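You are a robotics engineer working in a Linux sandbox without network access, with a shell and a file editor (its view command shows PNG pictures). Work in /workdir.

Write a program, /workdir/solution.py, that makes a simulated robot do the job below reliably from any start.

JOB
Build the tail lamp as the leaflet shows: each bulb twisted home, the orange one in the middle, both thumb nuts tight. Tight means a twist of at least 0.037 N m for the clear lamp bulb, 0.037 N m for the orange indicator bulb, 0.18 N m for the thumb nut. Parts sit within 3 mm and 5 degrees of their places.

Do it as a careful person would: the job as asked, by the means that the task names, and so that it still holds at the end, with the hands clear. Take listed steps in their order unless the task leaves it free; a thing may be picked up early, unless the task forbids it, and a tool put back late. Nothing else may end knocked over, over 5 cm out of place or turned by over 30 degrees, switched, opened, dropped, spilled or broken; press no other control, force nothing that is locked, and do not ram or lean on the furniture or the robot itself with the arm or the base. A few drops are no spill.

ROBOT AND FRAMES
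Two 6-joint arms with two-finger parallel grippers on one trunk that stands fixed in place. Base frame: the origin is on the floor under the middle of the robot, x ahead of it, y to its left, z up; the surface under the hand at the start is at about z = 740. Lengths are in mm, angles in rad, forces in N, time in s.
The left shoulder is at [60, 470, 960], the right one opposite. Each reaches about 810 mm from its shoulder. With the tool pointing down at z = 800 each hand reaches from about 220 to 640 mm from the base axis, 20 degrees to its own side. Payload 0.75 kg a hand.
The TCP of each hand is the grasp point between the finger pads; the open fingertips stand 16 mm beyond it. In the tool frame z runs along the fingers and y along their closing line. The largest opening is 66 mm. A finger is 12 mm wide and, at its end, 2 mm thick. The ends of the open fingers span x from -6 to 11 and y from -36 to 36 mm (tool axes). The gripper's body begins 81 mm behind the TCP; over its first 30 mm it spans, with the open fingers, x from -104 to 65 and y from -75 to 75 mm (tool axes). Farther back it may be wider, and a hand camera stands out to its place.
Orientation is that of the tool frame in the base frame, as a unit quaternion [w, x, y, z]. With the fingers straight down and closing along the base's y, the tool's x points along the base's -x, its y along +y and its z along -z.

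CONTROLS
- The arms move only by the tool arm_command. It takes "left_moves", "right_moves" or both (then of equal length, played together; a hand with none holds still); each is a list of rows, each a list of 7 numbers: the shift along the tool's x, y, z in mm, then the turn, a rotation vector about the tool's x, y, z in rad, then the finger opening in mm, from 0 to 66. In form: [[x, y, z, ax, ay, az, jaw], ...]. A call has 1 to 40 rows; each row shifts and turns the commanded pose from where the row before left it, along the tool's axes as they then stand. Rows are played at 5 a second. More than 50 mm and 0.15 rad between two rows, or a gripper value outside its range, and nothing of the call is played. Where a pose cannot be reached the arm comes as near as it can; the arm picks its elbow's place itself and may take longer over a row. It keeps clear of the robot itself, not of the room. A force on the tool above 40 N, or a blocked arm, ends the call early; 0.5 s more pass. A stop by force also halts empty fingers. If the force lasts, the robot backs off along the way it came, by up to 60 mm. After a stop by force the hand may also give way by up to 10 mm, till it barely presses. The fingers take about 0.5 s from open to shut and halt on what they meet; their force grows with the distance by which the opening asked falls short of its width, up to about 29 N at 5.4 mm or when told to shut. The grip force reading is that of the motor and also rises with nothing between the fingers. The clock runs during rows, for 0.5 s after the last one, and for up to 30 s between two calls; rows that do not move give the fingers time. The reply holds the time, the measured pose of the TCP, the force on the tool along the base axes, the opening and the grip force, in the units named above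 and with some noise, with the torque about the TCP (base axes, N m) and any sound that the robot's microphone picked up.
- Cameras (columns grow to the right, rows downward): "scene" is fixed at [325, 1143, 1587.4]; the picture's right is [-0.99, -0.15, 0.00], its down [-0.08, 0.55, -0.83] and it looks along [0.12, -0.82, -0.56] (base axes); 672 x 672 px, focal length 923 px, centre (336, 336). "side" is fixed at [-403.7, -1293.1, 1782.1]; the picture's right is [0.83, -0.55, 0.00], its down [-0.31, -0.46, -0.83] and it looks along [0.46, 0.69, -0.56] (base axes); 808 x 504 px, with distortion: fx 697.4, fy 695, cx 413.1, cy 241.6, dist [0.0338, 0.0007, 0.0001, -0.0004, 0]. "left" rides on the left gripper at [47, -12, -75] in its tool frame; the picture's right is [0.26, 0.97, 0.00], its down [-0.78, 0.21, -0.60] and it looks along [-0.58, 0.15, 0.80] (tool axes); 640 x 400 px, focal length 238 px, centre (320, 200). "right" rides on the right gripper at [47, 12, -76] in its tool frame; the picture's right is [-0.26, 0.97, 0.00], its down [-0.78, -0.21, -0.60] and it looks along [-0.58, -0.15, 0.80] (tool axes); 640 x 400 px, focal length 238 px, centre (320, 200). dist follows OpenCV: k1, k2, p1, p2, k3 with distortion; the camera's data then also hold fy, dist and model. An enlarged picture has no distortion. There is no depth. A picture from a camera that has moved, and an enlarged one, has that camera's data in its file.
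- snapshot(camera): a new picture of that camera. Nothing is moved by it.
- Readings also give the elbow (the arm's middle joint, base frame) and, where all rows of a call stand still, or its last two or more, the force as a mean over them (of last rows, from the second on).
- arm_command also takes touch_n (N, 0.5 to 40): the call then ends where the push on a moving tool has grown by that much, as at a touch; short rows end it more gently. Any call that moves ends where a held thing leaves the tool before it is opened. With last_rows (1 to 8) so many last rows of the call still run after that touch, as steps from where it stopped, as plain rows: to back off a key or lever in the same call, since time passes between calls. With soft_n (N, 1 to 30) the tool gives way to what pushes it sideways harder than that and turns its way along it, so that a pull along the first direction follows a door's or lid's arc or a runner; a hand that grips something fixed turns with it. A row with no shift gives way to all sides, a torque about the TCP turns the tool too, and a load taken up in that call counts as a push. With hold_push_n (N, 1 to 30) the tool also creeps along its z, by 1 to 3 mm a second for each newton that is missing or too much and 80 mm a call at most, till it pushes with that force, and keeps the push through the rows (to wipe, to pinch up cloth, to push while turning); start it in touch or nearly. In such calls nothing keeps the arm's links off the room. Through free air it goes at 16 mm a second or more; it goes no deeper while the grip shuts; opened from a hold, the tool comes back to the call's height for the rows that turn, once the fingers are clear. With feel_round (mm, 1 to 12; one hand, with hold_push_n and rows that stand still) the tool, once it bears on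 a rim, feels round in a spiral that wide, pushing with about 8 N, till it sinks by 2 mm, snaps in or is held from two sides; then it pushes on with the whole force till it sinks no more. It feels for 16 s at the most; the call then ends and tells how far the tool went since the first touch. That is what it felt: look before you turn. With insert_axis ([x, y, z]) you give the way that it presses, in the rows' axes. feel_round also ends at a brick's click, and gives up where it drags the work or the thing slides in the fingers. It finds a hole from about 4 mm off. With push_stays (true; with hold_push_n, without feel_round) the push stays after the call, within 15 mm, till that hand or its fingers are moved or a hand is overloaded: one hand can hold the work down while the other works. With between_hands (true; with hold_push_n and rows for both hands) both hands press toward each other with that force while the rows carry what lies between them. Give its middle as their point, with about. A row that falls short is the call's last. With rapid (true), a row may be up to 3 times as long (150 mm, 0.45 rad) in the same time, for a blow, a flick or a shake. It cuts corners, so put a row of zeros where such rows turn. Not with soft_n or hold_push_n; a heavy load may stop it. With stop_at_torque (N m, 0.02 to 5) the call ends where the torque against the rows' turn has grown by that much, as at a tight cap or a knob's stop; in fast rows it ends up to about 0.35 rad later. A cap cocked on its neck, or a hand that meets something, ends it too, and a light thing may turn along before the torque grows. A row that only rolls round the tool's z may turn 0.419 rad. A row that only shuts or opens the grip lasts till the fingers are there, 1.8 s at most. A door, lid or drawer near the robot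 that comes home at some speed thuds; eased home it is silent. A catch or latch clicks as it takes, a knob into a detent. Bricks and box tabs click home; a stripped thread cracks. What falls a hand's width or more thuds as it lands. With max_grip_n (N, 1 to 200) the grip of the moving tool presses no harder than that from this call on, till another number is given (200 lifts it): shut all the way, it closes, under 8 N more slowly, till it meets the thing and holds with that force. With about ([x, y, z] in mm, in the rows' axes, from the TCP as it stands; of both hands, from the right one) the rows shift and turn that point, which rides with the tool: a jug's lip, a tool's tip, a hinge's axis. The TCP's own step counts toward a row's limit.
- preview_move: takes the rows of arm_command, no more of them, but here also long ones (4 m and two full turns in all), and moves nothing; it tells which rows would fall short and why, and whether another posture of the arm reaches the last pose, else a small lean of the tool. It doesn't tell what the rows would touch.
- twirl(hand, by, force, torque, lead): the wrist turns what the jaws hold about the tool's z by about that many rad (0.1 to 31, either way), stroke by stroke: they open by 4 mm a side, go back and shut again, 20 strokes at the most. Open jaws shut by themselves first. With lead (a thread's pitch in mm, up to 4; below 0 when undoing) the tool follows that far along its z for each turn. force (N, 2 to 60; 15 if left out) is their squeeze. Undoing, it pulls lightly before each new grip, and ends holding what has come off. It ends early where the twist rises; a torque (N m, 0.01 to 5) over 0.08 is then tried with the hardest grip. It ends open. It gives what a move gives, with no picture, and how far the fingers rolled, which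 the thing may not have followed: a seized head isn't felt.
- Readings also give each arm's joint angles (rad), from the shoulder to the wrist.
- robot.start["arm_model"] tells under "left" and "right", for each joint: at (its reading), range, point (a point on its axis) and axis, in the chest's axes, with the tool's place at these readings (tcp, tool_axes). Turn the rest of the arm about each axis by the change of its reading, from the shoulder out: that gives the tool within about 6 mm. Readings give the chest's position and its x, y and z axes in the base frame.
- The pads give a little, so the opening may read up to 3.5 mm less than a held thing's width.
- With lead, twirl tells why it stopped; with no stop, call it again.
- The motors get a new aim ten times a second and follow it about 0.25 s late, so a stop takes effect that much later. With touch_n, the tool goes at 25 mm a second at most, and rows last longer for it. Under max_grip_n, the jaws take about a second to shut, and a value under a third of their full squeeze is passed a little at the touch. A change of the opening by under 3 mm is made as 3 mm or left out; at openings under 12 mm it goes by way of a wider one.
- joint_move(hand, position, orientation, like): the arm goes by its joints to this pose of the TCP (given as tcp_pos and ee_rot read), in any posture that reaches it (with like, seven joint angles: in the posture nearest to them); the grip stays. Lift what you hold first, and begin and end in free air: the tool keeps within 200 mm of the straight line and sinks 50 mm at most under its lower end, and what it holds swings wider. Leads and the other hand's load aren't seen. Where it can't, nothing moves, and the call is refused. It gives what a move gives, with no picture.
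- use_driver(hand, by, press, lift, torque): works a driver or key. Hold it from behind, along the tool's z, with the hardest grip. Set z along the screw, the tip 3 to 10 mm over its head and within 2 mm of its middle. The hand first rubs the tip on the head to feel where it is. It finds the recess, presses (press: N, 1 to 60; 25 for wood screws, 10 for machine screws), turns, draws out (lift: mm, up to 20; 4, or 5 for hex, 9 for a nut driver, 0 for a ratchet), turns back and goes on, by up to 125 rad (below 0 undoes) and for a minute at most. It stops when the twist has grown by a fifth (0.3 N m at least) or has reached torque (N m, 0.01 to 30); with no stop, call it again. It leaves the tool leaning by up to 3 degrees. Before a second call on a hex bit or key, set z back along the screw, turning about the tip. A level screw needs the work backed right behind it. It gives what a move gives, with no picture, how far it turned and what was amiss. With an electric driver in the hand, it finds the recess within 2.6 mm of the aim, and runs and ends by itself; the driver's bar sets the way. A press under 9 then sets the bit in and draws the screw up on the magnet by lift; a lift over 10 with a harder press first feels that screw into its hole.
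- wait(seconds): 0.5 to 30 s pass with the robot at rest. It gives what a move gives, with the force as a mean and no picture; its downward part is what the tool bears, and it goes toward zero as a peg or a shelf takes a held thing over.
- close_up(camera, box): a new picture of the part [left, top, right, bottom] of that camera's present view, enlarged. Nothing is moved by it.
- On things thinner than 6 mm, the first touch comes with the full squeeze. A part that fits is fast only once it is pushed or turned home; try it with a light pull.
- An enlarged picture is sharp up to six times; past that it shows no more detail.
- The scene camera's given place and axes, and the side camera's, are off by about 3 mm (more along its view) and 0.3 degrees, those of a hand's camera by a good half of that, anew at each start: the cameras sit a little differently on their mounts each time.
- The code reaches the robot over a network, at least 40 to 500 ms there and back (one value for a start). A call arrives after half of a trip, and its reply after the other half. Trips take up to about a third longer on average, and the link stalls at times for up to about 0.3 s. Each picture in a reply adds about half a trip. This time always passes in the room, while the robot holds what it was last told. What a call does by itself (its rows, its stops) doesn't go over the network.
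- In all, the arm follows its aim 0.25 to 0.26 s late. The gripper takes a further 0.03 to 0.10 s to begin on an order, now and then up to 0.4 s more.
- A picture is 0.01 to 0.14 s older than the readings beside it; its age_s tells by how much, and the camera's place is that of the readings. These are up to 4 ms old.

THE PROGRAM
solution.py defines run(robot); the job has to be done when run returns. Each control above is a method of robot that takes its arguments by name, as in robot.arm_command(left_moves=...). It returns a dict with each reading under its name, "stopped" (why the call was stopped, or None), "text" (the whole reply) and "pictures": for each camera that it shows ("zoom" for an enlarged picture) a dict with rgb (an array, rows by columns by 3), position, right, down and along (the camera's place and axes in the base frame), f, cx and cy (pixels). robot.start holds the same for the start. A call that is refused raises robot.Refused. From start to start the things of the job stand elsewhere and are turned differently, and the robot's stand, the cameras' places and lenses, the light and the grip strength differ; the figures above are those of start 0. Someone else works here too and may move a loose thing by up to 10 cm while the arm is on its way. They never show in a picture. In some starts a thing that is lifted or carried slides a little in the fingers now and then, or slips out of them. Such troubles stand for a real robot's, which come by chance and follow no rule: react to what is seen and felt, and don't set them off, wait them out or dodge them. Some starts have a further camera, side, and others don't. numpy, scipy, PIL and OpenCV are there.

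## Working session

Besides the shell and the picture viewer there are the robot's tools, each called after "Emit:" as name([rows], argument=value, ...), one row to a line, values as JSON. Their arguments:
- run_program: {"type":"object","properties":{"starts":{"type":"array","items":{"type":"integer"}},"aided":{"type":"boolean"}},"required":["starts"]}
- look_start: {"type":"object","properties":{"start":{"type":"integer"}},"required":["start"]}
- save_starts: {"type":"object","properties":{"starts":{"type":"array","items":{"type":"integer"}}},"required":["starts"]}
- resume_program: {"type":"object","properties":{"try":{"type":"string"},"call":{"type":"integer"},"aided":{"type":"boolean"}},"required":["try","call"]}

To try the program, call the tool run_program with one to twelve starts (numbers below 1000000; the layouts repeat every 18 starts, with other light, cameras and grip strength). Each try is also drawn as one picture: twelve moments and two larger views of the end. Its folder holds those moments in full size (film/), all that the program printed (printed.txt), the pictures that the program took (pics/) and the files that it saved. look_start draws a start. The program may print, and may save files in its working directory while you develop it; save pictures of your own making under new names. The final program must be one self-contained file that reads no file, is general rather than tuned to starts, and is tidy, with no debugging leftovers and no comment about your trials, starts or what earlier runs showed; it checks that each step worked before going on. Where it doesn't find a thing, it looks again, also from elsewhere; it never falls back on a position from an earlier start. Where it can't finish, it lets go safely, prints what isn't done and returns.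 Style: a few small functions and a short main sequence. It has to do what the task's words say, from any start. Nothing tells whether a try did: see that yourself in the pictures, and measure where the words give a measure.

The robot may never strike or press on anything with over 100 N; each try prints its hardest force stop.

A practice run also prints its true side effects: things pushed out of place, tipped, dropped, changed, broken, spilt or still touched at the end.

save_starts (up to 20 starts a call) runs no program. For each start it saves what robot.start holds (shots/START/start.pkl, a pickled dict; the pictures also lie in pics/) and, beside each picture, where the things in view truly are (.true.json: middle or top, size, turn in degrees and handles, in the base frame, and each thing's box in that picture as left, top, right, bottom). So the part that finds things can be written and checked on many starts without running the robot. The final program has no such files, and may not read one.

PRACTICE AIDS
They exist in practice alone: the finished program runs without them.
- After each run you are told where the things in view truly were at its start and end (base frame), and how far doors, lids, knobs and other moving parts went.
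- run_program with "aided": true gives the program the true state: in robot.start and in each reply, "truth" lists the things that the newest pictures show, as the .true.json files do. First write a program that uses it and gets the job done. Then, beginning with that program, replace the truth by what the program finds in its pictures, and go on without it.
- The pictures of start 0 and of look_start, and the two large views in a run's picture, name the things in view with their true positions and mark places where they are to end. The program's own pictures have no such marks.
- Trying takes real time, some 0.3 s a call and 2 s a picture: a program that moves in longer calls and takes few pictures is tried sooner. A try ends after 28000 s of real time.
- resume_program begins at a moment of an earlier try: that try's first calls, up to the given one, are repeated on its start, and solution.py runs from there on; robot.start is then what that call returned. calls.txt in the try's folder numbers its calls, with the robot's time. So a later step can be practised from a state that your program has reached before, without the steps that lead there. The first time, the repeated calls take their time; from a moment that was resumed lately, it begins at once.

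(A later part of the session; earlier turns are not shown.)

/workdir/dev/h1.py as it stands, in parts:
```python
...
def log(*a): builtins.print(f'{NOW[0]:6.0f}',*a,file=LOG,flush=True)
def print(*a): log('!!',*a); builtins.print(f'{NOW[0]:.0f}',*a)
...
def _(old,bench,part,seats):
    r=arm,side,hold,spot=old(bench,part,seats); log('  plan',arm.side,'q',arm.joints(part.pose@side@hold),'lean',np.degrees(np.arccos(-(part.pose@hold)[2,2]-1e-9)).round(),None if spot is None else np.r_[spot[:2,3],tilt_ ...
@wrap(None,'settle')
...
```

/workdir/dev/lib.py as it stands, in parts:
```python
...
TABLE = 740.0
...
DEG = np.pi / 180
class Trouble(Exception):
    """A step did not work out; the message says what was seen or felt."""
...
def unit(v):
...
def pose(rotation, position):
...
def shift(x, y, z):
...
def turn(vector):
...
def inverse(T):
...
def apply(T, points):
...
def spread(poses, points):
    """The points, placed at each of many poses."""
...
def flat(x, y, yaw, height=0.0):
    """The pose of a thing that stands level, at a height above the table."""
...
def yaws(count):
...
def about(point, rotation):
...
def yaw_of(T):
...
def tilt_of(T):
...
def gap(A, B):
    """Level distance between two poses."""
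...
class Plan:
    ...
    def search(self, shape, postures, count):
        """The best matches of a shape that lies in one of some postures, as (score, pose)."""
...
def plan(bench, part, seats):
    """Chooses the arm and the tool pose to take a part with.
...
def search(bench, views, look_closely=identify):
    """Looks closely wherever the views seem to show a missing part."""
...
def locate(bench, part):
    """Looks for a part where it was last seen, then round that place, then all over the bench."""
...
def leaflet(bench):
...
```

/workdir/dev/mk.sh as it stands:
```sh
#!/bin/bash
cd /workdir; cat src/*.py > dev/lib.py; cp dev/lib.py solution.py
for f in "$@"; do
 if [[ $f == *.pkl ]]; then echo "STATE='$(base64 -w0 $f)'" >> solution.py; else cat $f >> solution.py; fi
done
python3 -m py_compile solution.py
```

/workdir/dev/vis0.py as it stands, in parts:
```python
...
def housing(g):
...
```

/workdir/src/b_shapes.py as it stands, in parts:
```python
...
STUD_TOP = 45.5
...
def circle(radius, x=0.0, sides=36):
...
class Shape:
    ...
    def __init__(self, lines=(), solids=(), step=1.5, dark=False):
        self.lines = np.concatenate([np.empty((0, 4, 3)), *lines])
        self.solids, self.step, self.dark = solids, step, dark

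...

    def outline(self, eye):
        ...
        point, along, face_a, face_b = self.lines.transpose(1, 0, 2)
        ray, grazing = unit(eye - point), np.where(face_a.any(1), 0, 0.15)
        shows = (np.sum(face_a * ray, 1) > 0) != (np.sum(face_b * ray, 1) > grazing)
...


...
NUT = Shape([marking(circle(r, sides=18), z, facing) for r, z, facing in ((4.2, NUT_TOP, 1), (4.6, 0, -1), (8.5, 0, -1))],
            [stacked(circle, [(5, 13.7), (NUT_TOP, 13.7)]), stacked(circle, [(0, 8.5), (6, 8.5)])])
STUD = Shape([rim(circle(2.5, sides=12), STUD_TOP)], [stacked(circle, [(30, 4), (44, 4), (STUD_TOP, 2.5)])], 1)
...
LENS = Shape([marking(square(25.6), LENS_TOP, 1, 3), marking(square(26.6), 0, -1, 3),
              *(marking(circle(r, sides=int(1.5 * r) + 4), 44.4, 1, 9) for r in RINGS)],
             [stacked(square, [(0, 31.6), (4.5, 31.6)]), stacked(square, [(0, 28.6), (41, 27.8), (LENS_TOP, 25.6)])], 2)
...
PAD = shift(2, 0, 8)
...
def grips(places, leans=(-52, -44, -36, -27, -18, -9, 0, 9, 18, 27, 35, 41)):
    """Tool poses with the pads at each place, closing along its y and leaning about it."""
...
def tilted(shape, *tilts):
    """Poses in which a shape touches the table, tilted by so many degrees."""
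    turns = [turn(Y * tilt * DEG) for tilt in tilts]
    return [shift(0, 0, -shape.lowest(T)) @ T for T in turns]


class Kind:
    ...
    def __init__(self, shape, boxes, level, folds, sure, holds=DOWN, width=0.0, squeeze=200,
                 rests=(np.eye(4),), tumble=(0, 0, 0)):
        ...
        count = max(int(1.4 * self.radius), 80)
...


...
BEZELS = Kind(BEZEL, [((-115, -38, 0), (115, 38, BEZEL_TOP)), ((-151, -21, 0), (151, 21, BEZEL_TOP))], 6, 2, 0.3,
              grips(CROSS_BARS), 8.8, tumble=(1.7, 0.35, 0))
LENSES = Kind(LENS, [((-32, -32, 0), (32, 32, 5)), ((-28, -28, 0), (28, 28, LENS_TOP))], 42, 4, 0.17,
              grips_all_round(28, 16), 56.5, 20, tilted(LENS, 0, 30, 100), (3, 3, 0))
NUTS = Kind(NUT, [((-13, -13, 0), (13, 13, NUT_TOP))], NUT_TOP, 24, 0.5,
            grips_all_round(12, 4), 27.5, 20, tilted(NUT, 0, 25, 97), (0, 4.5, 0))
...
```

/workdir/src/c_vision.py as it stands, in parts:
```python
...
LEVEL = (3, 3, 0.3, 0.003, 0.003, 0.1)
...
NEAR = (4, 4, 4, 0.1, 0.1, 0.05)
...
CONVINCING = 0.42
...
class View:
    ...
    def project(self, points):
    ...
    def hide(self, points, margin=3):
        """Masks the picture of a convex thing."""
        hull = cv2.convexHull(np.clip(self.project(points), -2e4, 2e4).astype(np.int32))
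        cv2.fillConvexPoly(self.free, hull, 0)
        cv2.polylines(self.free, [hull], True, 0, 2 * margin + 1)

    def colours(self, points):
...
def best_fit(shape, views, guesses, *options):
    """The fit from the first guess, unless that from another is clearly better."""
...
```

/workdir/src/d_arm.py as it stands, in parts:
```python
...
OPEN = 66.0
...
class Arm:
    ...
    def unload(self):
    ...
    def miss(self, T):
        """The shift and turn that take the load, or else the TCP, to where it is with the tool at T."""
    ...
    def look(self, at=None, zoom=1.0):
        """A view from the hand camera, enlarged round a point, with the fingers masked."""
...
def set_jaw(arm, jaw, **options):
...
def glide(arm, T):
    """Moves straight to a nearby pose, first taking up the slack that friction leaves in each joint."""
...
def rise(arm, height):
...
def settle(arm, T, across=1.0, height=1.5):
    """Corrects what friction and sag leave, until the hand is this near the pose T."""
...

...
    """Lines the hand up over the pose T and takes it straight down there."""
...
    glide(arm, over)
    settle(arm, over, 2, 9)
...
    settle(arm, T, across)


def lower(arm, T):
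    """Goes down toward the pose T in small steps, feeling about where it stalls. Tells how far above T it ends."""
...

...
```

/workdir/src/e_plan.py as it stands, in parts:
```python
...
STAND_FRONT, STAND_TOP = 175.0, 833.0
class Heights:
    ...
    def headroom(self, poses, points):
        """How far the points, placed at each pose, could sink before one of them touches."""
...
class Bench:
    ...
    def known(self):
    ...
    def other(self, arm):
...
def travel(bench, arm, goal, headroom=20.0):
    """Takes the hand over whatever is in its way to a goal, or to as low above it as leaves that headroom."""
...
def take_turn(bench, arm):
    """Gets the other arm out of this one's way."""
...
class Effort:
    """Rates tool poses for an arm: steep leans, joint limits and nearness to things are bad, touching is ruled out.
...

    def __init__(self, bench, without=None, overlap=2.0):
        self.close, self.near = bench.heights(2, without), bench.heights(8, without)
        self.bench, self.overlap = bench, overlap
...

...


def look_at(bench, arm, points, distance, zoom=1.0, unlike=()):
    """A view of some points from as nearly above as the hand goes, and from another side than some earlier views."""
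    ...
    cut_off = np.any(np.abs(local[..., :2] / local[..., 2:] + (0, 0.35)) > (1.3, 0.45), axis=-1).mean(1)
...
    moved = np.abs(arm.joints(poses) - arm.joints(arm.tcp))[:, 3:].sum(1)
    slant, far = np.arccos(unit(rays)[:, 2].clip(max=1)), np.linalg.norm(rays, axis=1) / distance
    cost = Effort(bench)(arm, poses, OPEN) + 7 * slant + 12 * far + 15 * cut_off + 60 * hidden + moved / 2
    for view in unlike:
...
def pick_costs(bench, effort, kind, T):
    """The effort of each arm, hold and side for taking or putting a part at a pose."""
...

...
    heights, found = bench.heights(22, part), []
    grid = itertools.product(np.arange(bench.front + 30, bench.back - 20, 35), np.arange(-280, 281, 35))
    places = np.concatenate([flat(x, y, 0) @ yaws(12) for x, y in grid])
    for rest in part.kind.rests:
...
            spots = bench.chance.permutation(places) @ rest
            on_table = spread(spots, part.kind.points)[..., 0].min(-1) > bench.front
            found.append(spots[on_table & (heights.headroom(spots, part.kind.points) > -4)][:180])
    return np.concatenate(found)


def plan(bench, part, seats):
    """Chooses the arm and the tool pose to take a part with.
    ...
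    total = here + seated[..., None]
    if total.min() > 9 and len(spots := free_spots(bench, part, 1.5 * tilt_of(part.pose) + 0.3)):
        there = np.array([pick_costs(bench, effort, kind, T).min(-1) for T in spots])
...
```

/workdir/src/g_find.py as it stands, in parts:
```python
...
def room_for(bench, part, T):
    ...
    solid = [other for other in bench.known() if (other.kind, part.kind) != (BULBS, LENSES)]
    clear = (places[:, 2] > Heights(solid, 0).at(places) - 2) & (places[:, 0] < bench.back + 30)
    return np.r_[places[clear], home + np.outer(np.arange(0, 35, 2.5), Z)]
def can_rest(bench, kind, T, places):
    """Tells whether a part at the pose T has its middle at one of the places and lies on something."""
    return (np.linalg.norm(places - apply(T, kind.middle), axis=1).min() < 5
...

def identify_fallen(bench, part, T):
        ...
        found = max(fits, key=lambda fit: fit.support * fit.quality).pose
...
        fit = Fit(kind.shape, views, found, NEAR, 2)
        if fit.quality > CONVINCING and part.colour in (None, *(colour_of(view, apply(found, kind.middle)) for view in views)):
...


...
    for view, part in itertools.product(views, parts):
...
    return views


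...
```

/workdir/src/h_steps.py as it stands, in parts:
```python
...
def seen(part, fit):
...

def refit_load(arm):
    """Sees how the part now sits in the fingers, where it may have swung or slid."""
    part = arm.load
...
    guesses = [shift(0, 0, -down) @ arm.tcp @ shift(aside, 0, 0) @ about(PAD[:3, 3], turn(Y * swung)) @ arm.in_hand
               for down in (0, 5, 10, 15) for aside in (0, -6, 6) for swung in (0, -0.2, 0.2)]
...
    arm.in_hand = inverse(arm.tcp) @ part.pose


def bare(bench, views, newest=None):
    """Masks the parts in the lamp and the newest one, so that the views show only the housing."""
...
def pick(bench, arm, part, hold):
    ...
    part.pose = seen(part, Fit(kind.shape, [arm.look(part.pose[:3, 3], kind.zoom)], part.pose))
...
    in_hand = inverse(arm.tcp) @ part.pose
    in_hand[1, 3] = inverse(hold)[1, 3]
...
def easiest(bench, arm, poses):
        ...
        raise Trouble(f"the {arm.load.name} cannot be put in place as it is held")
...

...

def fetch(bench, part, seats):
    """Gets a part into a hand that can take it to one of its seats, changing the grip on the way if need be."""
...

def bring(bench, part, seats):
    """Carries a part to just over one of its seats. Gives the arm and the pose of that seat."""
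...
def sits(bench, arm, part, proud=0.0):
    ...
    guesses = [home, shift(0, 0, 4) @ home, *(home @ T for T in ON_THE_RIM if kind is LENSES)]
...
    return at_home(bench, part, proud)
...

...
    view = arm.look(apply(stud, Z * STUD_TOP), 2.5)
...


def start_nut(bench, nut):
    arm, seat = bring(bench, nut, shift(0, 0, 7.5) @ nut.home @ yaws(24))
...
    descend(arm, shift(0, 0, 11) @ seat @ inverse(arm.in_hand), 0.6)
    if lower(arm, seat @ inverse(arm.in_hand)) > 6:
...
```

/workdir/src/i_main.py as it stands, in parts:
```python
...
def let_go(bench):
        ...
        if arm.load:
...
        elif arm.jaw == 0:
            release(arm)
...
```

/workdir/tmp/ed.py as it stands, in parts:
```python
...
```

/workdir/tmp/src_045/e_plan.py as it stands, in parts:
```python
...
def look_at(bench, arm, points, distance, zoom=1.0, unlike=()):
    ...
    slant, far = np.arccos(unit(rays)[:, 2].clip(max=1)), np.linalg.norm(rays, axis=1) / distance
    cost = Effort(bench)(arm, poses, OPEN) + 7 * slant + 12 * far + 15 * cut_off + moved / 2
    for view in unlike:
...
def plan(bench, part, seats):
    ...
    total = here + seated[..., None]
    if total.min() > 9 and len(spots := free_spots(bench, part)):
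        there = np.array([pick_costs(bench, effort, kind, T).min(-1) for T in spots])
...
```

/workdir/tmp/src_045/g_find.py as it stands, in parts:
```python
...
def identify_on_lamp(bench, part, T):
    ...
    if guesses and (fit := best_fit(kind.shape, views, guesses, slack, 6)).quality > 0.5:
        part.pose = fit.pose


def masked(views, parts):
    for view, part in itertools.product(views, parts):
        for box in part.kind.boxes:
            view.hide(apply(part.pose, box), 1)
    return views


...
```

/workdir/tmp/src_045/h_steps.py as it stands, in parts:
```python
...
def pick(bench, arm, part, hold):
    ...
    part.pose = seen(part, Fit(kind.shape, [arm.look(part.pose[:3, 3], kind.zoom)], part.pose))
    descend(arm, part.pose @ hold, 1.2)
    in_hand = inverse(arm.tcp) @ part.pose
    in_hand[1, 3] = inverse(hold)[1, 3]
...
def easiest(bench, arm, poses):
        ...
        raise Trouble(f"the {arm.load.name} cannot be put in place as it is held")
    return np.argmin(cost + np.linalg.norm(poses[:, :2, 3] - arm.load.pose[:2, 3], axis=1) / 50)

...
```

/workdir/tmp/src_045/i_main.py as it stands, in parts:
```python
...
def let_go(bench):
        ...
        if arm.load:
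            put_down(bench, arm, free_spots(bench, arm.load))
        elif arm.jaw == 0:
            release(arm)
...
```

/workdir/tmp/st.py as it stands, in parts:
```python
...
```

```bash
cd /workdir/tmp && python3 - <<'E'
from ed import sub
sub('src/b_shapes.py','np.where(face_a.any(1), 0, 0.35)','np.where(face_a.any(1), 0, 0.15)',
'''        self.solids, self.step, self.dark = solids, step, dark
''','''        self.solids, self.step, self.dark = solids, step, dark

    def lowest(self, T):
        return apply(T, np.concatenate([self.lines[:, 0], *self.solids]))[:, 2].min()
''','-apply(T, np.concatenate(shape.solids))[:, 2].min())','-shape.lowest(T))',
'NUTS.postures = np.r_[NUTS.postures, yaws(32) @ NUTS.rests[-1]]\n','',
'''        self.postures = yaws(count)[:count // folds + 1] @ rests[0]
''','''        self.postures = np.concatenate([yaws(count)[:count // folds + 1] @ rests[0], *(yaws(48) @ T for T in rests[2:])])
''','tilted(LENS, 0, 30, 105)','tilted(LENS, 0, 30, 100)')
sub('src/c_vision.py','''        hull = cv2.convexHull(np.clip(self.project(points), -2e4, 2e4).astype(np.int32))
        cv2.fillConvexPoly(self.free, hull, 0)
        cv2.polylines(self.free, [hull], True, 0, 2 * margin + 1)
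''','''        ahead = points[apply(inverse(self.camera), points)[:, 2] > -20]
        if len(ahead):
            hull = cv2.convexHull(np.clip(self.project(ahead), -2e4, 2e4).astype(np.int32))
            cv2.fillConvexPoly(self.free, hull, 0)
            cv2.polylines(self.free, [hull], True, 0, 2 * margin + 1)
''') if 0 else None
sub('src/d_arm.py',('def descend','def lower'),'''def descend(arm, T, across=1.0, up=Z):
    """Lines the hand up over the pose T and takes it straight down there."""
    over = shift(*up / up[2] * max(-arm.miss(T)[2], 0)) @ T
    glide(arm, over)
    settle(arm, over, 2, 9)
    glide(arm, shift(*2 * up) @ T)
    settle(arm, T, across)


''')
sub('src/e_plan.py','''    moved = np.abs(''','''    hidden = behind_stand(rays + target, np.array(points)).mean(1)
    moved = np.abs(''','15 * cut_off + moved / 2','15 * cut_off + 60 * hidden + moved / 2',
'''def look_at(''','''def behind_stand(eyes, points):
    """Tells for each eye and point whether the robot's stand is between them."""
    (eye_x, _, eye_z), (x, _, z) = ((p - (STAND_FRONT, 0, STAND_TOP)).T for p in (eyes, points))
    return (eye_x < 0)[:, None] & (np.outer(eye_x, z) > np.outer(eye_z, x))


def look_at(''',
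('def free_spots','def plan'),'''def free_spots(bench, part, tilt):
    """Poses on the table, among the other parts, where a part can be put down as usual or up to so much tilted."""
    heights, found = bench.heights(22, part), []
    grid = itertools.product(np.arange(bench.front + 30, bench.back - 20, 35), np.arange(-280, 281, 35))
    places = np.concatenate([flat(x, y, 0) @ yaws(12) for x, y in grid])
    for rest in part.kind.rests:
        if not found or tilt_of(rest) < tilt:
            spots = bench.chance.permutation(places) @ rest
            on_table = spread(spots, part.kind.points)[..., 0].min(-1) > bench.front
            found.append(spots[on_table & (heights.headroom(spots, part.kind.points) > -4)][:180])
    return np.concatenate(found)


''','free_spots(bench, part)):','free_spots(bench, part, 1.5 * tilt_of(part.pose) + 0.3)):')
sub('src/g_find.py','(places[:, 0] < WORK_HIGH[0])','(places[:, 0] < bench.back + 30)',
'''    return (np.linalg.norm(places - apply(T, kind.middle), axis=1).min() < 5
            and bench.heights(4).headroom(T, kind.points) < 6 and apply(T, kind.points)[:, 2].min() > TABLE - 9)''',
'''    return (np.linalg.norm(places - apply(T, kind.middle), axis=1).min() < 5
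            and bench.heights(10).headroom(T, kind.points) < 6 and kind.shape.lowest(T) > TABLE - 5)''',
'views = views_of(found, 180, 2)','views = masked(views_of(found, 180, 2), bench.known(), apply(found, kind.points))',
'''            part.pose = fit.pose


def masked(views, parts):
    for view, part in itertools.product(views, parts):
        for box in part.kind.boxes:
            view.hide(apply(part.pose, box), 1)
    return views
''','''            part.pose = shift(0, 0, max(TABLE - kind.shape.lowest(fit.pose), 0)) @ fit.pose


def masked(views, parts, above=np.zeros((1, 3))):
    """Masks some parts in the views, as far as they stand higher than some points."""
    for view, part in itertools.product(views, parts):
        for box in (apply(part.pose, box) for box in part.kind.boxes):
            if box[:, 2].max() > above[:, 2].max() + 5:
                view.hide(box, 1)
    return views
''')
sub('src/h_steps.py',('def refit_load','def bare'),'''def refit_load(arm):
    """Sees how the part now sits in the fingers, where it may have swung or slid."""
    part = arm.load
    views = [arm.look(part.pose[:3, 3], part.kind.zoom)]
    guesses = [shift(0, 0, -down) @ arm.tcp @ shift(aside, 0, 0) @ about(PAD[:3, 3], turn(Y * swung)) @ arm.in_hand
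               for down in (0, 5, 10, 15) for aside in (0, -6, 6) for swung in (0, -0.2, 0.2)]
    held = best_fit(part.kind.shape, views, guesses[:3], HELD, 4, arm.tcp)
    slid = best_fit(part.kind.shape, views, guesses, SLID, 6, arm.tcp)
    part.pose = seen(part, slid if slid.quality > held.quality + 0.15 else held)
    arm.in_hand = inverse(arm.tcp) @ part.pose


''',
'''    descend(arm, part.pose @ hold, 1.2)
''','''    closing = (part.pose @ hold)[:3, 1]
    descend(arm, part.pose @ hold, 1.2, Z - closing * closing[2])
''',
'''    return np.argmin(cost + np.linalg.norm(poses[:, :2, 3] - arm.load.pose[:2, 3], axis=1) / 50)''',
'''    return np.argmin(cost + np.linalg.norm(poses[:, :2, 3] - arm.load.pose[:2, 3], axis=1) / 50 + poses[:, 2, 3])''',
'''    part.pose = seen(part, best_fit(kind.shape, close, guesses, NEAR, 3))''','''    close = masked(close, [other for other in bench.parts if other.seated], apply(home, kind.points))
    part.pose = seen(part, best_fit(kind.shape, close, guesses, NEAR, 3))''',
('def start_nut','    descend(arm, shift(0, 0, 11)'),'''def sight_stud(bench, arm, seat):
    """Holds the nut aside, out of the camera's line to the stud under its seat, and tells where that stud is."""
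    hover, stud = seat @ inverse(arm.in_hand), flat(*seat[:2, 3], 0)
    aside, to_camera = -unit(hover[:2, 0]), (hover @ arm.eye - seat)[:3, 3]
    travel(bench, arm, shift(*aside * max(20, 42 + 40 * to_camera[:2] @ aside / to_camera[2]), 40) @ hover)
    view = arm.look(apply(stud, Z * STUD_TOP), 2.5)
    view.hide(apply(arm.load.pose, NUT.solids[0]))
    fit = best_fit(STUD, [view], [stud, *(shift(x, y, 0) @ stud for x, y in circle(3, sides=6))], LEVEL, 2)
    if fit.quality < CONVINCING:
        raise Trouble("the stud is not seen where it should be")
    return fit.pose[:2, 3]


def start_nut(bench, nut):
    arm, seat = bring(bench, nut, shift(0, 0, 7.5) @ nut.home @ yaws(24))
    seat[:2, 3] = sight_stud(bench, arm, seat)
''')
sub('src/i_main.py','''            put_down(bench, arm, free_spots(bench, arm.load))
''','''            spots = free_spots(bench, arm.load, np.pi)
            put_down(bench, arm, np.r_[spots, shift(0, 0, 10) @ spots])
''')
E
../dev/mk.sh; cat lay.py
```

```text
import sys,pickle,json,glob,time; sys.path[:0]=['/workdir/dev','/workdir/tmp']
from lib import *
np.set_printoptions(precision=0,suppress=True,linewidth=200)
KINDS=dict(housing=HOUSINGS,block=BLOCKS,bezel=BEZELS,lens=LENSES,nut=NUTS,bulb=BULBS)
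class R: pass
def layout(k,rng=None):
    r=R(); r.start=pickle.load(open(f'/workdir/shots/{k}/start.pkl','rb')); b=Bench(r); b.parts=[]
    for f in glob.glob(f'/workdir/shots/{k}/pics/*.true.json'):
        d=json.load(open(f)); d=d if isinstance(d,list) else d.get('things',d)
        for t in d:
            kk=KINDS.get(t['name'].split()[-1]); T=flat(*t['centre'][:2],t['yaw']*DEG if kk is not BULBS or rng is None else rng.uniform(0,7))
            if kk and not any(gap(p.pose,T)<15 for p in b.parts): b.parts.append(Part(t['name'],kk)); b.parts[-1].pose=T@shift(8.5*(kk is HOUSINGS)+11*(kk is BULBS),0,0)@kk.rests[0]
    b.housing=[p for p in b.parts if p.kind is HOUSINGS][0]
    ahead=np.concatenate([apply(p.pose,p.kind.points)[:,0] for p in b.parts]); b.front,b.back=ahead.min(),max(ahead.max(),b.back)
    return b
def lean(T): return np.degrees(np.arccos(-T[2,2]-1e-9))
if __name__=='__main__':
  rng=np.random.default_rng(int(sys.argv[1])) if sys.argv[1:] else None
  for k in range(18):
    b=layout(k,rng); H=b.housing.pose; s=f'{k:2d} '; t0=time.time(); sg=np.sign(H[1,0])
    for p in sorted(b.parts,key=lambda p:p.name.split()[-1]):
        same=sorted([q for q in b.parts if q.name==p.name],key=lambda q:q.pose[1,3]); e=(2*same.index(p)-1)*sg
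        if p.kind is BULBS: seats=shift(0 if 'orange' in p.name else e*PITCH,0,42)@yaws(24)
        elif p.kind is LENSES: seats=shift(dict(r=-1,o=0,c=1)[p.name[0]]*PITCH,0,16)@yaws(2)
        elif p.kind is NUTS: seats=shift(e*STUD_X,0,44)@yaws(24)
        elif p.kind is BEZELS: seats=shift(0,0,56)@yaws(2)
        else: continue
        s+=p.name.split()[-1][:2]+':'; P0=p.pose
        try:
            for i in range(4):
                arm,side,hold,spot=plan(b,p,H@seats); s+=arm.side[0].upper()+f'{lean(p.pose@hold):.0f}'
                if spot is None: break
                p.pose=spot
        except Trouble: s+='FAIL'
        s+=' '; p.pose=P0
    print(s,round(time.time()-t0,1))
```

```bash
cd /workdir/tmp && cat > mc.py <<'E'
from st import *
import collections,time
rng=np.random.default_rng(int(sys.argv[1])); N=int(sys.argv[2])
S=[(f.split('/')[-2].replace('start',''),int(f.split('step')[-1][:-4])) for f in glob.glob('/workdir/runs/04[359]*/step*.pkl')]
S=sorted(s for s in S if s[1] in (7,8,9,10,11,13)); R=collections.defaultdict(list)
for i in range(N):
    rng=np.random.default_rng(1000*int(sys.argv[1])+i)
    run,k=S[rng.integers(len(S))]; b=state(run,k); p=leaflet(b)[k][1]; kind=p.kind; H=b.housing.pose
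    seats={LENSES:p.home@yaws(2),BEZELS:shift(0,0,64)@yaws(2),NUTS:shift(0,0,7.5)@p.home@yaws(24)}[kind]
    tilt=rng.choice({LENSES:[0,96,96,180],BEZELS:[0],NUTS:[0,91,180]}[kind]); rest=tilted(kind.shape,tilt)[0]
    xy=p.pose[:2,3]+rng.random()*((H@p.home)[:2,3]-p.pose[:2,3])+rng.normal(0,45 if kind is not BEZELS else 25,2); yaw=rng.uniform(0,7); h=b.heights(0,p); d=unit(rng.normal(size=2))
    for _ in range(60):
        T=flat(*xy,yaw)@rest
        if h.headroom(T,kind.points if kind is BEZELS else np.concatenate([*kind.shape.solids,kind.points*.7]))>-1: break
        xy=xy+2*d
    else: continue
    if xy[0]<b.front-15 or xy[0]>b.back+10: continue
    p.pose=T; s=''; ok=False
    for v in (1,2,3):
        b.variety=v
        try:
            for j in range(5):
                arm,side,hold,spot=plan(b,p,H@seats); s+=arm.side[0].upper()+f'{lean(p.pose@side@hold):.0f}'+(f'>{tilt_of(spot)/DEG:.0f} ' if spot is not None else '')
                if spot is None: ok=True; break
                p.pose=spot if tilt_of(spot)>1 else flat(*spot[:2,3],yaw_of(spot))
        except Trouble: s+='FAIL '
        if ok: break
    R[p.name.split()[-1],int(tilt)].append(ok)
    if not ok or s.count('>')>2: print(i,run,k,p.name,tilt,xy,'local',apply(inverse(H),T[:3,3])[:2],'back %.0f'%b.back,s,flush=True)
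print({k:f'{sum(v)}/{len(v)}' for k,v in sorted(R.items())})
E
export OMP_NUM_THREADS=1 OPENBLAS_NUM_THREADS=1; (timeout 560 python3 mc.py 1 200 > mc1.txt &  timeout 560 python3 mc.py 2 200 > mc2.txt; wait); cat mc1.txt mc2.txt
```

```text
0 043_61 11 nut 91 [ 340.5 -172.3] local [-115.1  -55.5] back 615 FAIL FAIL FAIL 
13 043_60 11 nut 180 [501.2 -37.2] local [83.7 53.9] back 621 FAIL FAIL FAIL 
31 049_610232 8 orange lens 96 [357.8 170.5] local [-57.9 -73.2] back 683 FAIL FAIL FAIL 
48 049_158015 7 red lens 96 [673.7 179.9] local [-247.4  186.6] back 688 FAIL FAIL FAIL 
76 045_625445 8 orange lens 96 [211.5 424.1] local [221.2 189.1] back 573 FAIL FAIL FAIL 
98 045_625445 13 nut 91 [265.2  96.8] local [-72.8  68.2] back 573 FAIL FAIL FAIL 
99 043_61 13 nut 0 [247.2 -71.6] local [-47.   56.6] back 615 FAIL FAIL FAIL 
118 049_610232 13 nut 91 [378.7 -26.7] local [139.9 -51.7] back 683 FAIL FAIL FAIL 
154 043_60 11 nut 91 [491.6   3.2] local [43.3 44.1] back 621 FAIL FAIL FAIL 
171 049_610232 11 nut 91 [483.3 258.9] local [-146.9   52.2] back 683 FAIL FAIL FAIL 
173 043_61 13 nut 91 [ 339.9 -157. ] local [-99.7 -57.8] back 615 FAIL FAIL FAIL 
180 045_301508 13 nut 91 [ 359.3 -103.3] local [125.9 -50.8] back 592 FAIL FAIL FAIL 
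{('bezel', 0): '12/12', ('lens', 0): '15/15', ('lens', 96): '36/39', ('lens', 180): '22/22', ('nut', 0): '17/18', ('nut', 91): '7/14', ('nut', 180): '14/15'}
6 043_60 13 nut 180 [503.1 -44.5] local [93. 53.] back 621 FAIL FAIL FAIL 
16 043_61 13 nut 180 [ 251.8 -217.3] local [-184.2    7.4] back 615 FAIL FAIL FAIL 
32 045_301508 11 nut 91 [367.3 188.7] local [-166.8  -44.2] back 592 FAIL FAIL FAIL 
47 043_66 13 nut 91 [512.7 -97.4] local [-187.4  -13.3] back 627 FAIL FAIL FAIL 
49 043_59 13 nut 91 [ 314.7 -163.3] local [286.4 -39.7] back 594 FAIL FAIL FAIL 
52 043_61 13 nut 91 [300.4  91.4] local [124.5  56.1] back 615 FAIL FAIL FAIL 
90 045_625445 13 nut 91 [270.   62.4] local [-105.7   56.9] back 573 FAIL FAIL FAIL 
96 049_765751 11 nut 0 [ 347. -167.] local [-191.8  -12.8] back 570 FAIL FAIL FAIL 
98 043_65 11 nut 91 [465.8 136.7] local [-179.3  -11.2] back 687 FAIL FAIL FAIL 
106 043_65 13 nut 91 [ 400.9 -173.1] local [134.7 -49.2] back 687 FAIL FAIL FAIL 
112 045_423118 11 nut 0 [465.8  20.6] local [-22.   54.7] back 591 FAIL FAIL FAIL 
115 045_423118 11 nut 91 [454.4   9.1] local [-9.7 44.4] back 591 FAIL FAIL FAIL 
166 043_54 10 bezel 0 [ 626.3 -135.6] local [128.3 131.5] back 703 FAIL FAIL FAIL 
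172 043_61 13 nut 91 [362.2 -73.7] local [-13.7 -53.4] back 615 FAIL FAIL FAIL 
182 045_625445 11 nut 180 [275.5 118.7] local [-56.5  55.2] back 573 FAIL FAIL FAIL 
188 043_60 11 nut 0 [502.3 -23.9] local [70.4 55. ] back 621 FAIL FAIL FAIL 
192 043_54 10 bezel 0 [ 676.7 -124.4] local [117.  181.9] back 703 FAIL FAIL FAIL 
{('bezel', 0): '5/7', ('lens', 0): '21/21', ('lens', 96): '38/38', ('lens', 180): '22/22', ('nut', 0): '10/13', ('nut', 91): '9/18', ('nut', 180): '17/20'}
```

```bash
cd /workdir/tmp && python3 - <<'E'
from ed import sub
sub('src/b_shapes.py','''
    def lowest(self, T):
        return apply(T, np.concatenate([self.lines[:, 0], *self.solids]))[:, 2].min()
''','''        self.corners = np.concatenate([self.lines[:, 0], *solids])

    def lowest(self, T):
        return apply(T, self.corners)[:, 2].min()
''')
sub('src/e_plan.py',('def free_spots',None),'''def free_spots(bench, part, rests):
    """Poses on the table, among the other parts, where a part can be put down in one of some rests."""
    heights, found = bench.heights(22, part), []
    grid = itertools.product(np.arange(bench.front + 30, bench.back - 20, 35), np.arange(-280, 281, 35))
    places = np.concatenate([flat(x, y, 0) @ yaws(12) for x, y in grid])
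    for rest in rests:
        spots = bench.chance.permutation(places) @ rest
        on_table = spread(spots, part.kind.points)[..., 0].min(-1) > bench.front
        found.append(spots[on_table & (heights.headroom(spots, part.kind.points) > -6)][:180])
    return np.concatenate(found)


def plan(bench, part, seats):
    """Chooses the arm, the side and the hold to take a part with, if there are any.

    Where no single grip gets it to one of its seats, it also gives a spot to put it down on the way.
    """
    effort, kind, spot = Effort(bench, part), part.kind, None
    here, seated = pick_costs(bench, effort, kind, part.pose), seat_costs(bench, effort, kind, seats).min(-1)
    total = here + seated[..., None]
    if total.min() > 9 and len(spots := free_spots(bench, part, kind.rests[:3 if tilt_of(part.pose) > 0.3 else 1])):
        there = np.array([pick_costs(bench, effort, kind, T).min(-1) for T in spots])
        remaining = np.array([gap(T, seats[0]) for T in spots])
        way = np.array([gap(part.pose, T) for T in spots]) + remaining - gap(part.pose, seats[0])
        onward = np.minimum((there + seated).min((1, 2)), 30 + remaining / 20 + 10 * tilt_of(spots))
        relay = (here.min(-1) + there).min((1, 2)) + onward + way / 100 + 4
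        if relay.min() < total.min():
            spot, total = spots[relay.argmin()], here + there[relay.argmin()][..., None]
    arm, hold, side = np.unravel_index(total.argmin(), total.shape)
    return (bench.arms[arm], kind.sides[side], kind.holds[hold], spot) if np.isfinite(total.min()) else None


def pinches(bench, part):
    """The ways to get the fingers round a part from any side, as (effort, arm, tool pose, opening)."""
    effort, corners = Effort(bench, part, overlap=4, margin=0), apply(part.pose, part.kind.shape.corners)
    for arm, side in itertools.product(bench.arms, yaws(24)):
        low, high = np.percentile(corners @ side[:3, :3], (0, 100), axis=0)
        jaw = high[1] - low[1] + 9
        poses = grips([side @ shift(*(low + high) / 2 + (x, 0, 4)) for x in (-4, 0, 4)])
        yield from ((cost, arm, T, jaw) for cost, T in zip(effort(arm, poses, jaw), poses) if cost < np.inf and jaw < OPEN)


''','''    def __init__(self, bench, without=None, overlap=2.0):
        self.close, self.near = bench.heights(2, without)''','''    def __init__(self, bench, without=None, overlap=2.0, margin=2.0):
        self.close, self.near = bench.heights(margin, without)''')
sub('src/h_steps.py',('def fetch','def bring'),'''def pull_clear(bench, part):
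    """Moves a part that is hemmed in to a free spot, in whatever grip the fingers can get."""
    if not (ways := list(pinches(bench, part))):
        raise Trouble(f"no hand can get at the {part.name}")
    _, arm, T, jaw = min(ways, key=lambda way: way[0])
    as_it_lies = shift(*-part.pose[:2, 3], -part.kind.shape.lowest(part.pose)) @ part.pose
    take_turn(bench, arm).jaw = jaw
    travel(bench, arm, T, 12)
    descend(arm, T)
    set_jaw(arm, 0, max_grip_n=part.kind.squeeze)
    arm.load, arm.in_hand = part, inverse(arm.tcp) @ part.pose
    rise(arm, 30)
    put_down(bench, arm, free_spots(bench, part, [as_it_lies]))


def fetch(bench, part, seats):
    """Gets a part into a hand that can take it to one of its seats, changing the grip on the way if need be."""
    for _ in range(6):
        if choice := plan(bench, part, bench.housing.pose @ seats):
            arm, side, hold, spot = choice
            part.pose = part.pose @ side
            pick(bench, arm, part, hold)
            if spot is None:
                return arm
            put_down(bench, arm, spot[None])
        else:
            pull_clear(bench, part)
        locate(bench, part)
    raise Trouble(f"no grip gets the {part.name} to its place")


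''')
sub('src/i_main.py','free_spots(bench, arm.load, np.pi)','free_spots(bench, arm.load, arm.load.kind.rests)')
sub('dev/h1.py',"    r=arm,side,hold,spot=old(bench,part,seats); log(","    r=old(bench,part,seats)\n    if r is None: return log('  plan None')\n    arm,side,hold,spot=r; log(")
sub('tmp/mc.py',"                arm,side,hold,spot=plan(b,p,H@seats); s+=","""                r=plan(b,p,H@seats)
                if r is None:
                    w=list(pinches(b,p))
                    if not w: raise Trouble()
                    _,arm,T,jaw=min(w,key=lambda w:w[0]); arm.load,arm.in_hand,arm.width=p,inverse(T)@p.pose,jaw-9; s+='pinch '
                    try: sp=free_spots(b,p,[shift(*-p.pose[:2,3],-kind.shape.lowest(p.pose))@p.pose]); p.pose=sp[easiest(b,arm,sp)]
                    finally: arm.unload()
                    continue
                arm,side,hold,spot=r; s+=""","s.count('>')>2","s.count('>')>2 or 'pinch' in s")
E
../dev/mk.sh
export OMP_NUM_THREADS=1 OPENBLAS_NUM_THREADS=1; (timeout 560 python3 mc.py 1 200 > mc1.txt &  timeout 560 python3 mc.py 2 200 > mc2.txt; wait); cat mc1.txt mc2.txt
```

```text
0 043_61 11 nut 91 [ 340.5 -172.3] local [-124.8  -55.8] back 615 pinch R42
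13 043_60 11 nut 180 [501.2 -37.2] local [83.7 53.9] back 621 FAIL FAIL FAIL 
31 049_610232 8 orange lens 96 [357.8 170.5] local [-77.  -62.2] back 683 pinch L33>30 L0
48 049_158015 7 red lens 96 [673.7 179.9] local [-247.4  186.6] back 688 FAIL FAIL FAIL 
76 045_625445 8 orange lens 96 [211.5 424.1] local [206.4 171.5] back 573 pinch L3>100 L51
98 045_625445 13 nut 91 [265.2  96.8] local [-81.3  63.5] back 573 pinch L17>97 L44
99 043_61 13 nut 0 [247.2 -71.6] local [-47.1  58.6] back 615 pinch L0
118 049_610232 13 nut 91 [378.7 -26.7] local [132.1 -49.4] back 683 pinch L37
154 043_60 11 nut 91 [491.6   3.2] local [43.3 44.1] back 621 FAIL FAIL FAIL 
171 049_610232 11 nut 91 [483.3 258.9] local [-142.3   46.8] back 683 pinch L44
173 043_61 13 nut 91 [ 339.9 -157. ] local [-91.3 -57.5] back 615 pinch R19>25 R27
180 045_301508 13 nut 91 [ 359.3 -103.3] local [117.5 -56.1] back 592 pinch R39
{('bezel', 0): '12/12', ('lens', 0): '15/15', ('lens', 96): '38/39', ('lens', 180): '22/22', ('nut', 0): '18/18', ('nut', 91): '13/14', ('nut', 180): '14/15'}
6 043_60 13 nut 180 [503.1 -44.5] local [93. 53.] back 621 FAIL FAIL FAIL 
16 043_61 13 nut 180 [ 251.8 -217.3] local [-183.8    7.2] back 615 pinch R44>97 L45
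32 045_301508 11 nut 91 [367.3 188.7] local [-174.   -38.7] back 592 pinch L32
47 043_66 13 nut 91 [512.7 -97.4] local [-190.5   -4.3] back 627 pinch R28>25 L9
49 043_59 13 nut 91 [ 314.7 -163.3] local [294.6 -32.2] back 594 pinch R41
52 043_61 13 nut 91 [300.4  91.4] local [129.1  50.2] back 615 pinch L24
90 045_625445 13 nut 91 [270.   62.4] local [-105.6   45.5] back 573 pinch L17>97 L45
96 049_765751 11 nut 0 [ 347. -167.] local [-184.6  -13.2] back 570 pinch R18
98 043_65 11 nut 91 [465.8 136.7] local [-192.5   -4.1] back 687 pinch L45
106 043_65 13 nut 91 [ 400.9 -173.1] local [134.4 -44. ] back 687 pinch R39
112 045_423118 11 nut 0 [465.8  20.6] local [-22.   54.7] back 591 FAIL FAIL FAIL 
115 045_423118 11 nut 91 [454.4   9.1] local [-9.7 44.4] back 591 FAIL FAIL FAIL 
166 043_54 10 bezel 0 [ 626.3 -135.6] local [128.3 131.5] back 703 FAIL FAIL FAIL 
172 043_61 13 nut 91 [362.2 -73.7] local [-20.9 -64. ] back 615 pinch L44
182 045_625445 11 nut 180 [275.5 118.7] local [-56.5  57.2] back 573 pinch L41>97 R45
188 043_60 11 nut 0 [502.3 -23.9] local [70.4 55. ] back 621 FAIL FAIL FAIL 
192 043_54 10 bezel 0 [ 676.7 -124.4] local [117.  181.9] back 703 FAIL FAIL FAIL 
{('bezel', 0): '5/7', ('lens', 0): '21/21', ('lens', 96): '38/38', ('lens', 180): '22/22', ('nut', 0): '11/13', ('nut', 91): '17/18', ('nut', 180): '19/20'}
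```

```bash
cd /workdir/tmp && python3 - <<'E'
from ed import sub
sub('src/e_plan.py',('def pinches',None),'''PINCHES = grips([shift(x, 0, 4 + abs(tilt) / 4) @ turn(X * tilt * DEG) for x in (0, -5, 5) for tilt in (0, -16, 16)])


def pinches(bench, part):
    """The ways to get the fingers round a part from any side, as (effort, arm, tool pose, opening)."""
    effort, corners = Effort(bench, part, overlap=4, margin=0), apply(part.pose, part.kind.shape.corners)
    for arm, side in itertools.product(bench.arms, yaws(36)):
        low, high = np.percentile(corners @ side[:3, :3], (0, 100), axis=0)
        jaw, poses = high[1] - low[1] + 9, side @ shift(*(low + high) / 2) @ PINCHES
        costs = effort(arm, poses, jaw) + np.linalg.norm((PINCHES @ PAD)[:, :3, 3], axis=1)
        yield from ((cost, arm, T, jaw) for cost, T in zip(costs, poses) if cost < np.inf and jaw < OPEN)


''')
sub('tmp/mc.py',"    rng=np.random.default_rng(1000","    if sys.argv[3:] and str(i) not in sys.argv[3:]: continue\n    rng=np.random.default_rng(1000")
E
../dev/mk.sh; python3 mc.py 1 200 13 48 154 0 31; python3 mc.py 2 200 6 112 115 188 166
```

```text
0 043_61 11 nut 91 [ 340.5 -172.3] local [-126.9  -56.2] back 615 pinch R24>25 R9
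13 043_60 11 nut 180 [501.2 -37.2] local [85.9 52. ] back 621 pinch R41>97 L51
31 049_610232 8 orange lens 96 [357.8 170.5] local [-78.6 -66.4] back 683 pinch L33>30 L9
48 049_158015 7 red lens 96 [673.7 179.9] local [-226.1  188.4] back 688 pinch L32>100 L51
154 043_60 11 nut 91 [491.6   3.2] local [37.1 58.9] back 621 pinch L18>25 L9
{('lens', 96): '2/2', ('nut', 91): '2/2', ('nut', 180): '1/1'}
6 043_60 13 nut 180 [503.1 -44.5] local [94.1 58.6] back 621 pinch R44>97 R45
112 045_423118 11 nut 0 [465.8  20.6] local [-23.6  62. ] back 591 pinch L18
115 045_423118 11 nut 91 [454.4   9.1] local [-11.7  50.6] back 591 pinch R17>97 L43
166 043_54 10 bezel 0 [ 626.3 -135.6] local [128.3 131.5] back 703 FAIL FAIL FAIL 
188 043_60 11 nut 0 [502.3 -23.9] local [72.5 56.9] back 621 pinch R9>0 L0
{('bezel', 0): '0/1', ('nut', 0): '2/2', ('nut', 91): '1/1', ('nut', 180): '1/1'}
```

```bash
cd /workdir && for r in 34381 765751 610232; do awk '/== 12/,/== 13/' runs/049_start$r/log.txt | grep -E "stroke|range|==" | sed 's/  */ /g' | cut -c1-110 | tail -14;  awk '/== 14/,/== 15/' runs/049_start$r/log.txt | grep -E "stroke|range|==" | sed 's/  */ /g' | cut -c1-110 | tail -9; done
```

```text
 3891 range left [-0.5 0.9 1.3 0. 1. -2.7] 5.4 lean 0.0
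 3955 stroke 4 5 7 6 8 -14 | 8(w25.8 g31.5) -8 [-0.7 0.4 0. ]
 3981 stroke | 19(w26.8 g32.2) -14 [ 0.6 -0. 0.5]
 4008 stroke | 9(w25.8 g32.5) -5 [1.1 0.4 0.3]
 4038 stroke | 10(w26.8 g31.7) -5 [-3.6 2.3 0.1]
 4069 stroke | 11(w25.8 g32.2) -10 [-4.2 -0.3 -0.8]
 4101 stroke | 20(w26.8 g31.7) -8 [-2.1 1.5 -0.9]
 4124 stroke | 16(w25.8 g32.2) -8 [0.9 0.9 0.3]
 4143 stroke | 9(w27.0 g31.8) 20 17 18 -7 [ 1.3 -2. 1.5]
 4164 stroke | 11(w26.0 g32.4) 12 6 9 -9 [-1.4 -0.7 0.3]
 4181 stroke | 14(w26.0 g32.3) 6 11 18 -7 [-0.6 -0.9 0.1]
 4205 stroke | 16(w26.8 g32.0) 28 33 39 -16 [-1.5 -1.2 -0.1]
 4216 stroke | 0(w26.0 g32.7) 42 -15 [-0.9 1.7 0.4]
 4255 == 13 mount nut (call 1948) 231MB
 4926 stroke | 15(w25.8 g32.3) -10 [-2.7 -3.1 0.7]
 4945 stroke | 18(w27.2 g31.9) -12 [-2.4 -4.1 -1.6]
 4965 stroke | 16(w26.2 g31.5) -9 [-3.1 -4.2 -4.7]
 4984 stroke | 18(w27.4 g31.8) 13 17 18 -12 [ 2.7 -1.1 0.6]
 5002 stroke | 20(w27.2 g31.7) 18 18 14 -11 [3.6 1.9 3.6]
 5021 stroke | 13(w26.2 g31.3) 12 14 19 -15 [-0.6 -3.1 -2.7]
 5041 stroke | 11(w26.8 g32.8) 24 35 47 -10 [ 0.8 -1.8 -0.3]
 5057 stroke | 24(w27.2 g31.8) 7 40 52 -15 [-2.9 -1.7 -1.2]
 5098 == 15 leave housing (call 2418) 231MB
 2924 range right [ 0.9 0.8 1.4 0. 0.9 -2.7] 5.4 lean 0.0
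 2990 stroke 13 9 9 9 5 -7 | 12(w26.5 g22.0) -9 [-0. -2. 0.2]
 3023 stroke | 9(w26.0 g22.1) -15 [ 1.4 -1.1 1.1]
 3053 stroke | 11(w27.0 g21.8) -19 [-1.4 -2.3 0.3]
 3084 stroke | 23(w26.0 g21.7) -13 [-1.1 -4.1 -0.4]
 3114 stroke | 18(w27.0 g21.8) -15 [4.8 2.8 1.9]
 3146 stroke | 12(w26.0 g23.0) -9 [-1. -2.1 0.5]
 3170 stroke | 16(w26.5 g22.1) -17 [7.3 2.4 1.8]
 3190 stroke | 7(w26.0 g22.1) 15 13 12 -13 [-2.7 -1.8 -0.8]
 3210 stroke | 14(w26.5 g21.0) 11 13 18 -13 [-1.2 -1.3 0.6]
 3227 stroke | 22(w27.0 g21.5) 22 24 16 -15 [ 1.8 -1.3 -0.1]
 3247 stroke | 32(w26.8 g21.9) 24 34 17 -20 [-2.5 -1.6 -0.5]
 3265 stroke | 41(w26.2 g21.8) -15 [ 1.6 0.8 -0.2]
 3286 == 13 mount nut (call 1424) 225MB
 3869 stroke | 18(w27.0 g21.9) -12 [-3.1 0.5 -0.1]
 3900 stroke | 24(w26.0 g22.2) -12 [-2.8 0.2 0.9]
 3929 stroke | 12(w26.5 g22.3) -12 [ 1.2 -1. 0.5]
 3958 stroke | 19(w26.0 g22.3) -10 [-6.5 1.3 0.1]
 3976 stroke | 15(w27.0 g22.1) 18 23 17 -12 [ 0. -0.8 -0.2]
 3992 stroke | 7(w26.5 g22.0) 15 15 15 -12 [-0. -1.7 0.7]
 4005 stroke | 13(w26.5 g21.6) 36 53 -5 [-0.1 -2.5 1.4]
 4022 stroke | 27(w26.8 g22.0) 33 50 -11 [-1.6 1.5 -0.5]
 4066 == 15 leave housing (call 1748) 225MB
 2532 == 12 tighten nut (call 1045) 229MB
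 2558 range left [-0.5 0.7 1.5 0. 0.9 -2.7] 5.4 lean 0.0
 2619 stroke 13 10 13 3 10 -10 | 20(w25.8 g33.0) -18 [-1.3 0.6 0.2]
 2652 stroke | 23(w26.1 g33.3) -8 [1. 1.7 0.8]
 2688 stroke | 25(w26.7 g33.5) -18 [-2.7 0.9 -2.3]
 2718 stroke | 22(w25.8 g33.3) -6 [ 3.6 -2.2 3.6]
 2755 stroke | 8(w27.0 g32.7) -12 [3. 0.2 0.7]
 2783 stroke | 22(w25.8 g32.9) -7 [ 1.9 -1.2 0.9]
 2807 stroke | 18(w26.7 g33.0) -12 [0.6 0. 0.3]
 2825 stroke | 21(w25.8 g33.6) 14 21 8 -6 [-0.5 -0.9 -0.1]
 2843 stroke | 12(w26.7 g33.5) 11 26 41 -13 [ 1. -1.3 0.4]
 2860 stroke | 27(w26.7 g33.1) 19 43 -7 [-0.4 0.1 -0. ]
 2903 == 13 mount nut (call 1195) 229MB
 3374 stroke | 18(w27.0 g33.0) -11 [-0.3 3.2 3.7]
 3410 stroke | 15(w25.8 g32.7) -13 [-0.6 -0.1 1.3]
 3436 stroke | 18(w26.4 g32.6) 16 15 14 -12 [0.2 1.2 5.5]
 3468 stroke | 16(w25.8 g32.8) 16 13 15 -15 [-0. 0.7 0.7]
 3490 stroke | 21(w26.7 g32.8) 16 15 20 -13 [-1.8 -1.6 -2.1]
 3514 stroke | 16(w27.0 g33.2) 15 15 16 -12 [ 2.2 -0. 1.6]
 3536 stroke | 17(w26.4 g32.7) 11 28 36 -12 [-2.1 -1.2 -1.2]
 3561 stroke | 51(w26.7 g32.8) -13 [ 0.2 0.1 -0.9]
 3584 == 15 leave housing (call 1507) 229MB
```

```bash
cd /workdir && cat > tmp/ov.py <<'E'
import re,glob,sys
for f in sorted(glob.glob(f'/workdir/runs/{sys.argv[1]}/log.txt')):
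    out=[]; hy=0; first=None; step=0
    for l in open(f):
        if m:=re.search(r'== (\d+)',l): step=int(m[1])
        if m:=re.search(r'track .* y(-?\d+) t',l): hy=int(m[1])
        if m:=re.search(r'sits .*(nut|bulb) .* (\d+)\.\] y(-?\d+) t',l):
            y=int(m[3])-hy
            if step in (1,3,5,11,13): first=y
            elif first is not None: out.append(f'{m[1]} {(first-y+90)%360-90} z{m[2]}')
    print(f.split('/')[-2],out)
E
python3 tmp/ov.py '04[3579]*'
```

```text
043_start54 ['bulb 117 z770', 'bulb 89 z770', 'bulb 105 z770']
043_start59 ['bulb 90 z770', 'bulb 89 z770', 'bulb 105 z770', 'nut 13 z779', 'nut 6 z779']
043_start60 ['bulb 91 z770', 'bulb 110 z770', 'bulb 153 z770', 'nut 27 z779', 'nut 22 z779']
043_start61 ['bulb 90 z770', 'bulb 105 z770', 'bulb 90 z770', 'nut 14 z779', 'nut 22 z779']
043_start65 ['bulb 173 z770', 'bulb 113 z770', 'bulb 90 z770', 'nut 25 z779', 'nut 26 z779']
043_start66 ['bulb 105 z770', 'bulb 91 z770', 'bulb 103 z770', 'nut 70 z779', 'nut 64 z779']
043_start68 []
043_start71 []
045_start301508 ['bulb 105 z770', 'bulb 125 z770', 'bulb 153 z770', 'nut 12 z779']
045_start423118 ['bulb 147 z770', 'bulb 90 z770', 'bulb 90 z770', 'nut 8 z779', 'nut 29 z779']
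045_start625445 ['bulb 134 z770', 'bulb 105 z770', 'bulb 104 z770', 'nut -43 z779', 'nut 34 z779']
045_start734978 ['bulb 90 z770', 'bulb 148 z770', 'bulb 105 z770']
045_start769338 ['bulb 90 z770', 'bulb 112 z770', 'bulb 167 z770', 'nut 67 z779', 'nut -46 z779']
045_start814676 ['bulb 90 z770', 'bulb 91 z770']
045_start872997 ['bulb 90 z770', 'bulb 153 z770', 'bulb 105 z770', 'nut 7 z779', 'nut 25 z779']
045_start875223 ['bulb 146 z770', 'bulb 91 z770', 'bulb 152 z770']
047_start769338 []
049_start158015 ['bulb 91 z770', 'bulb 90 z770', 'bulb 91 z770']
049_start293962 ['bulb 148 z770', 'bulb 105 z770', 'bulb 90 z770']
049_start34381 ['bulb 130 z770', 'bulb 125 z770', 'bulb 90 z770', 'nut 39 z779', 'nut 28 z779']
049_start549453 ['bulb 90 z770', 'bulb 90 z770', 'bulb 152 z770']
049_start610232 ['bulb 148 z770', 'bulb 90 z770', 'bulb 89 z770', 'nut 13 z779', 'nut 68 z779']
049_start765751 ['bulb 106 z770', 'bulb 154 z770', 'bulb 91 z770', 'nut 14 z779', 'nut 12 z779']
```

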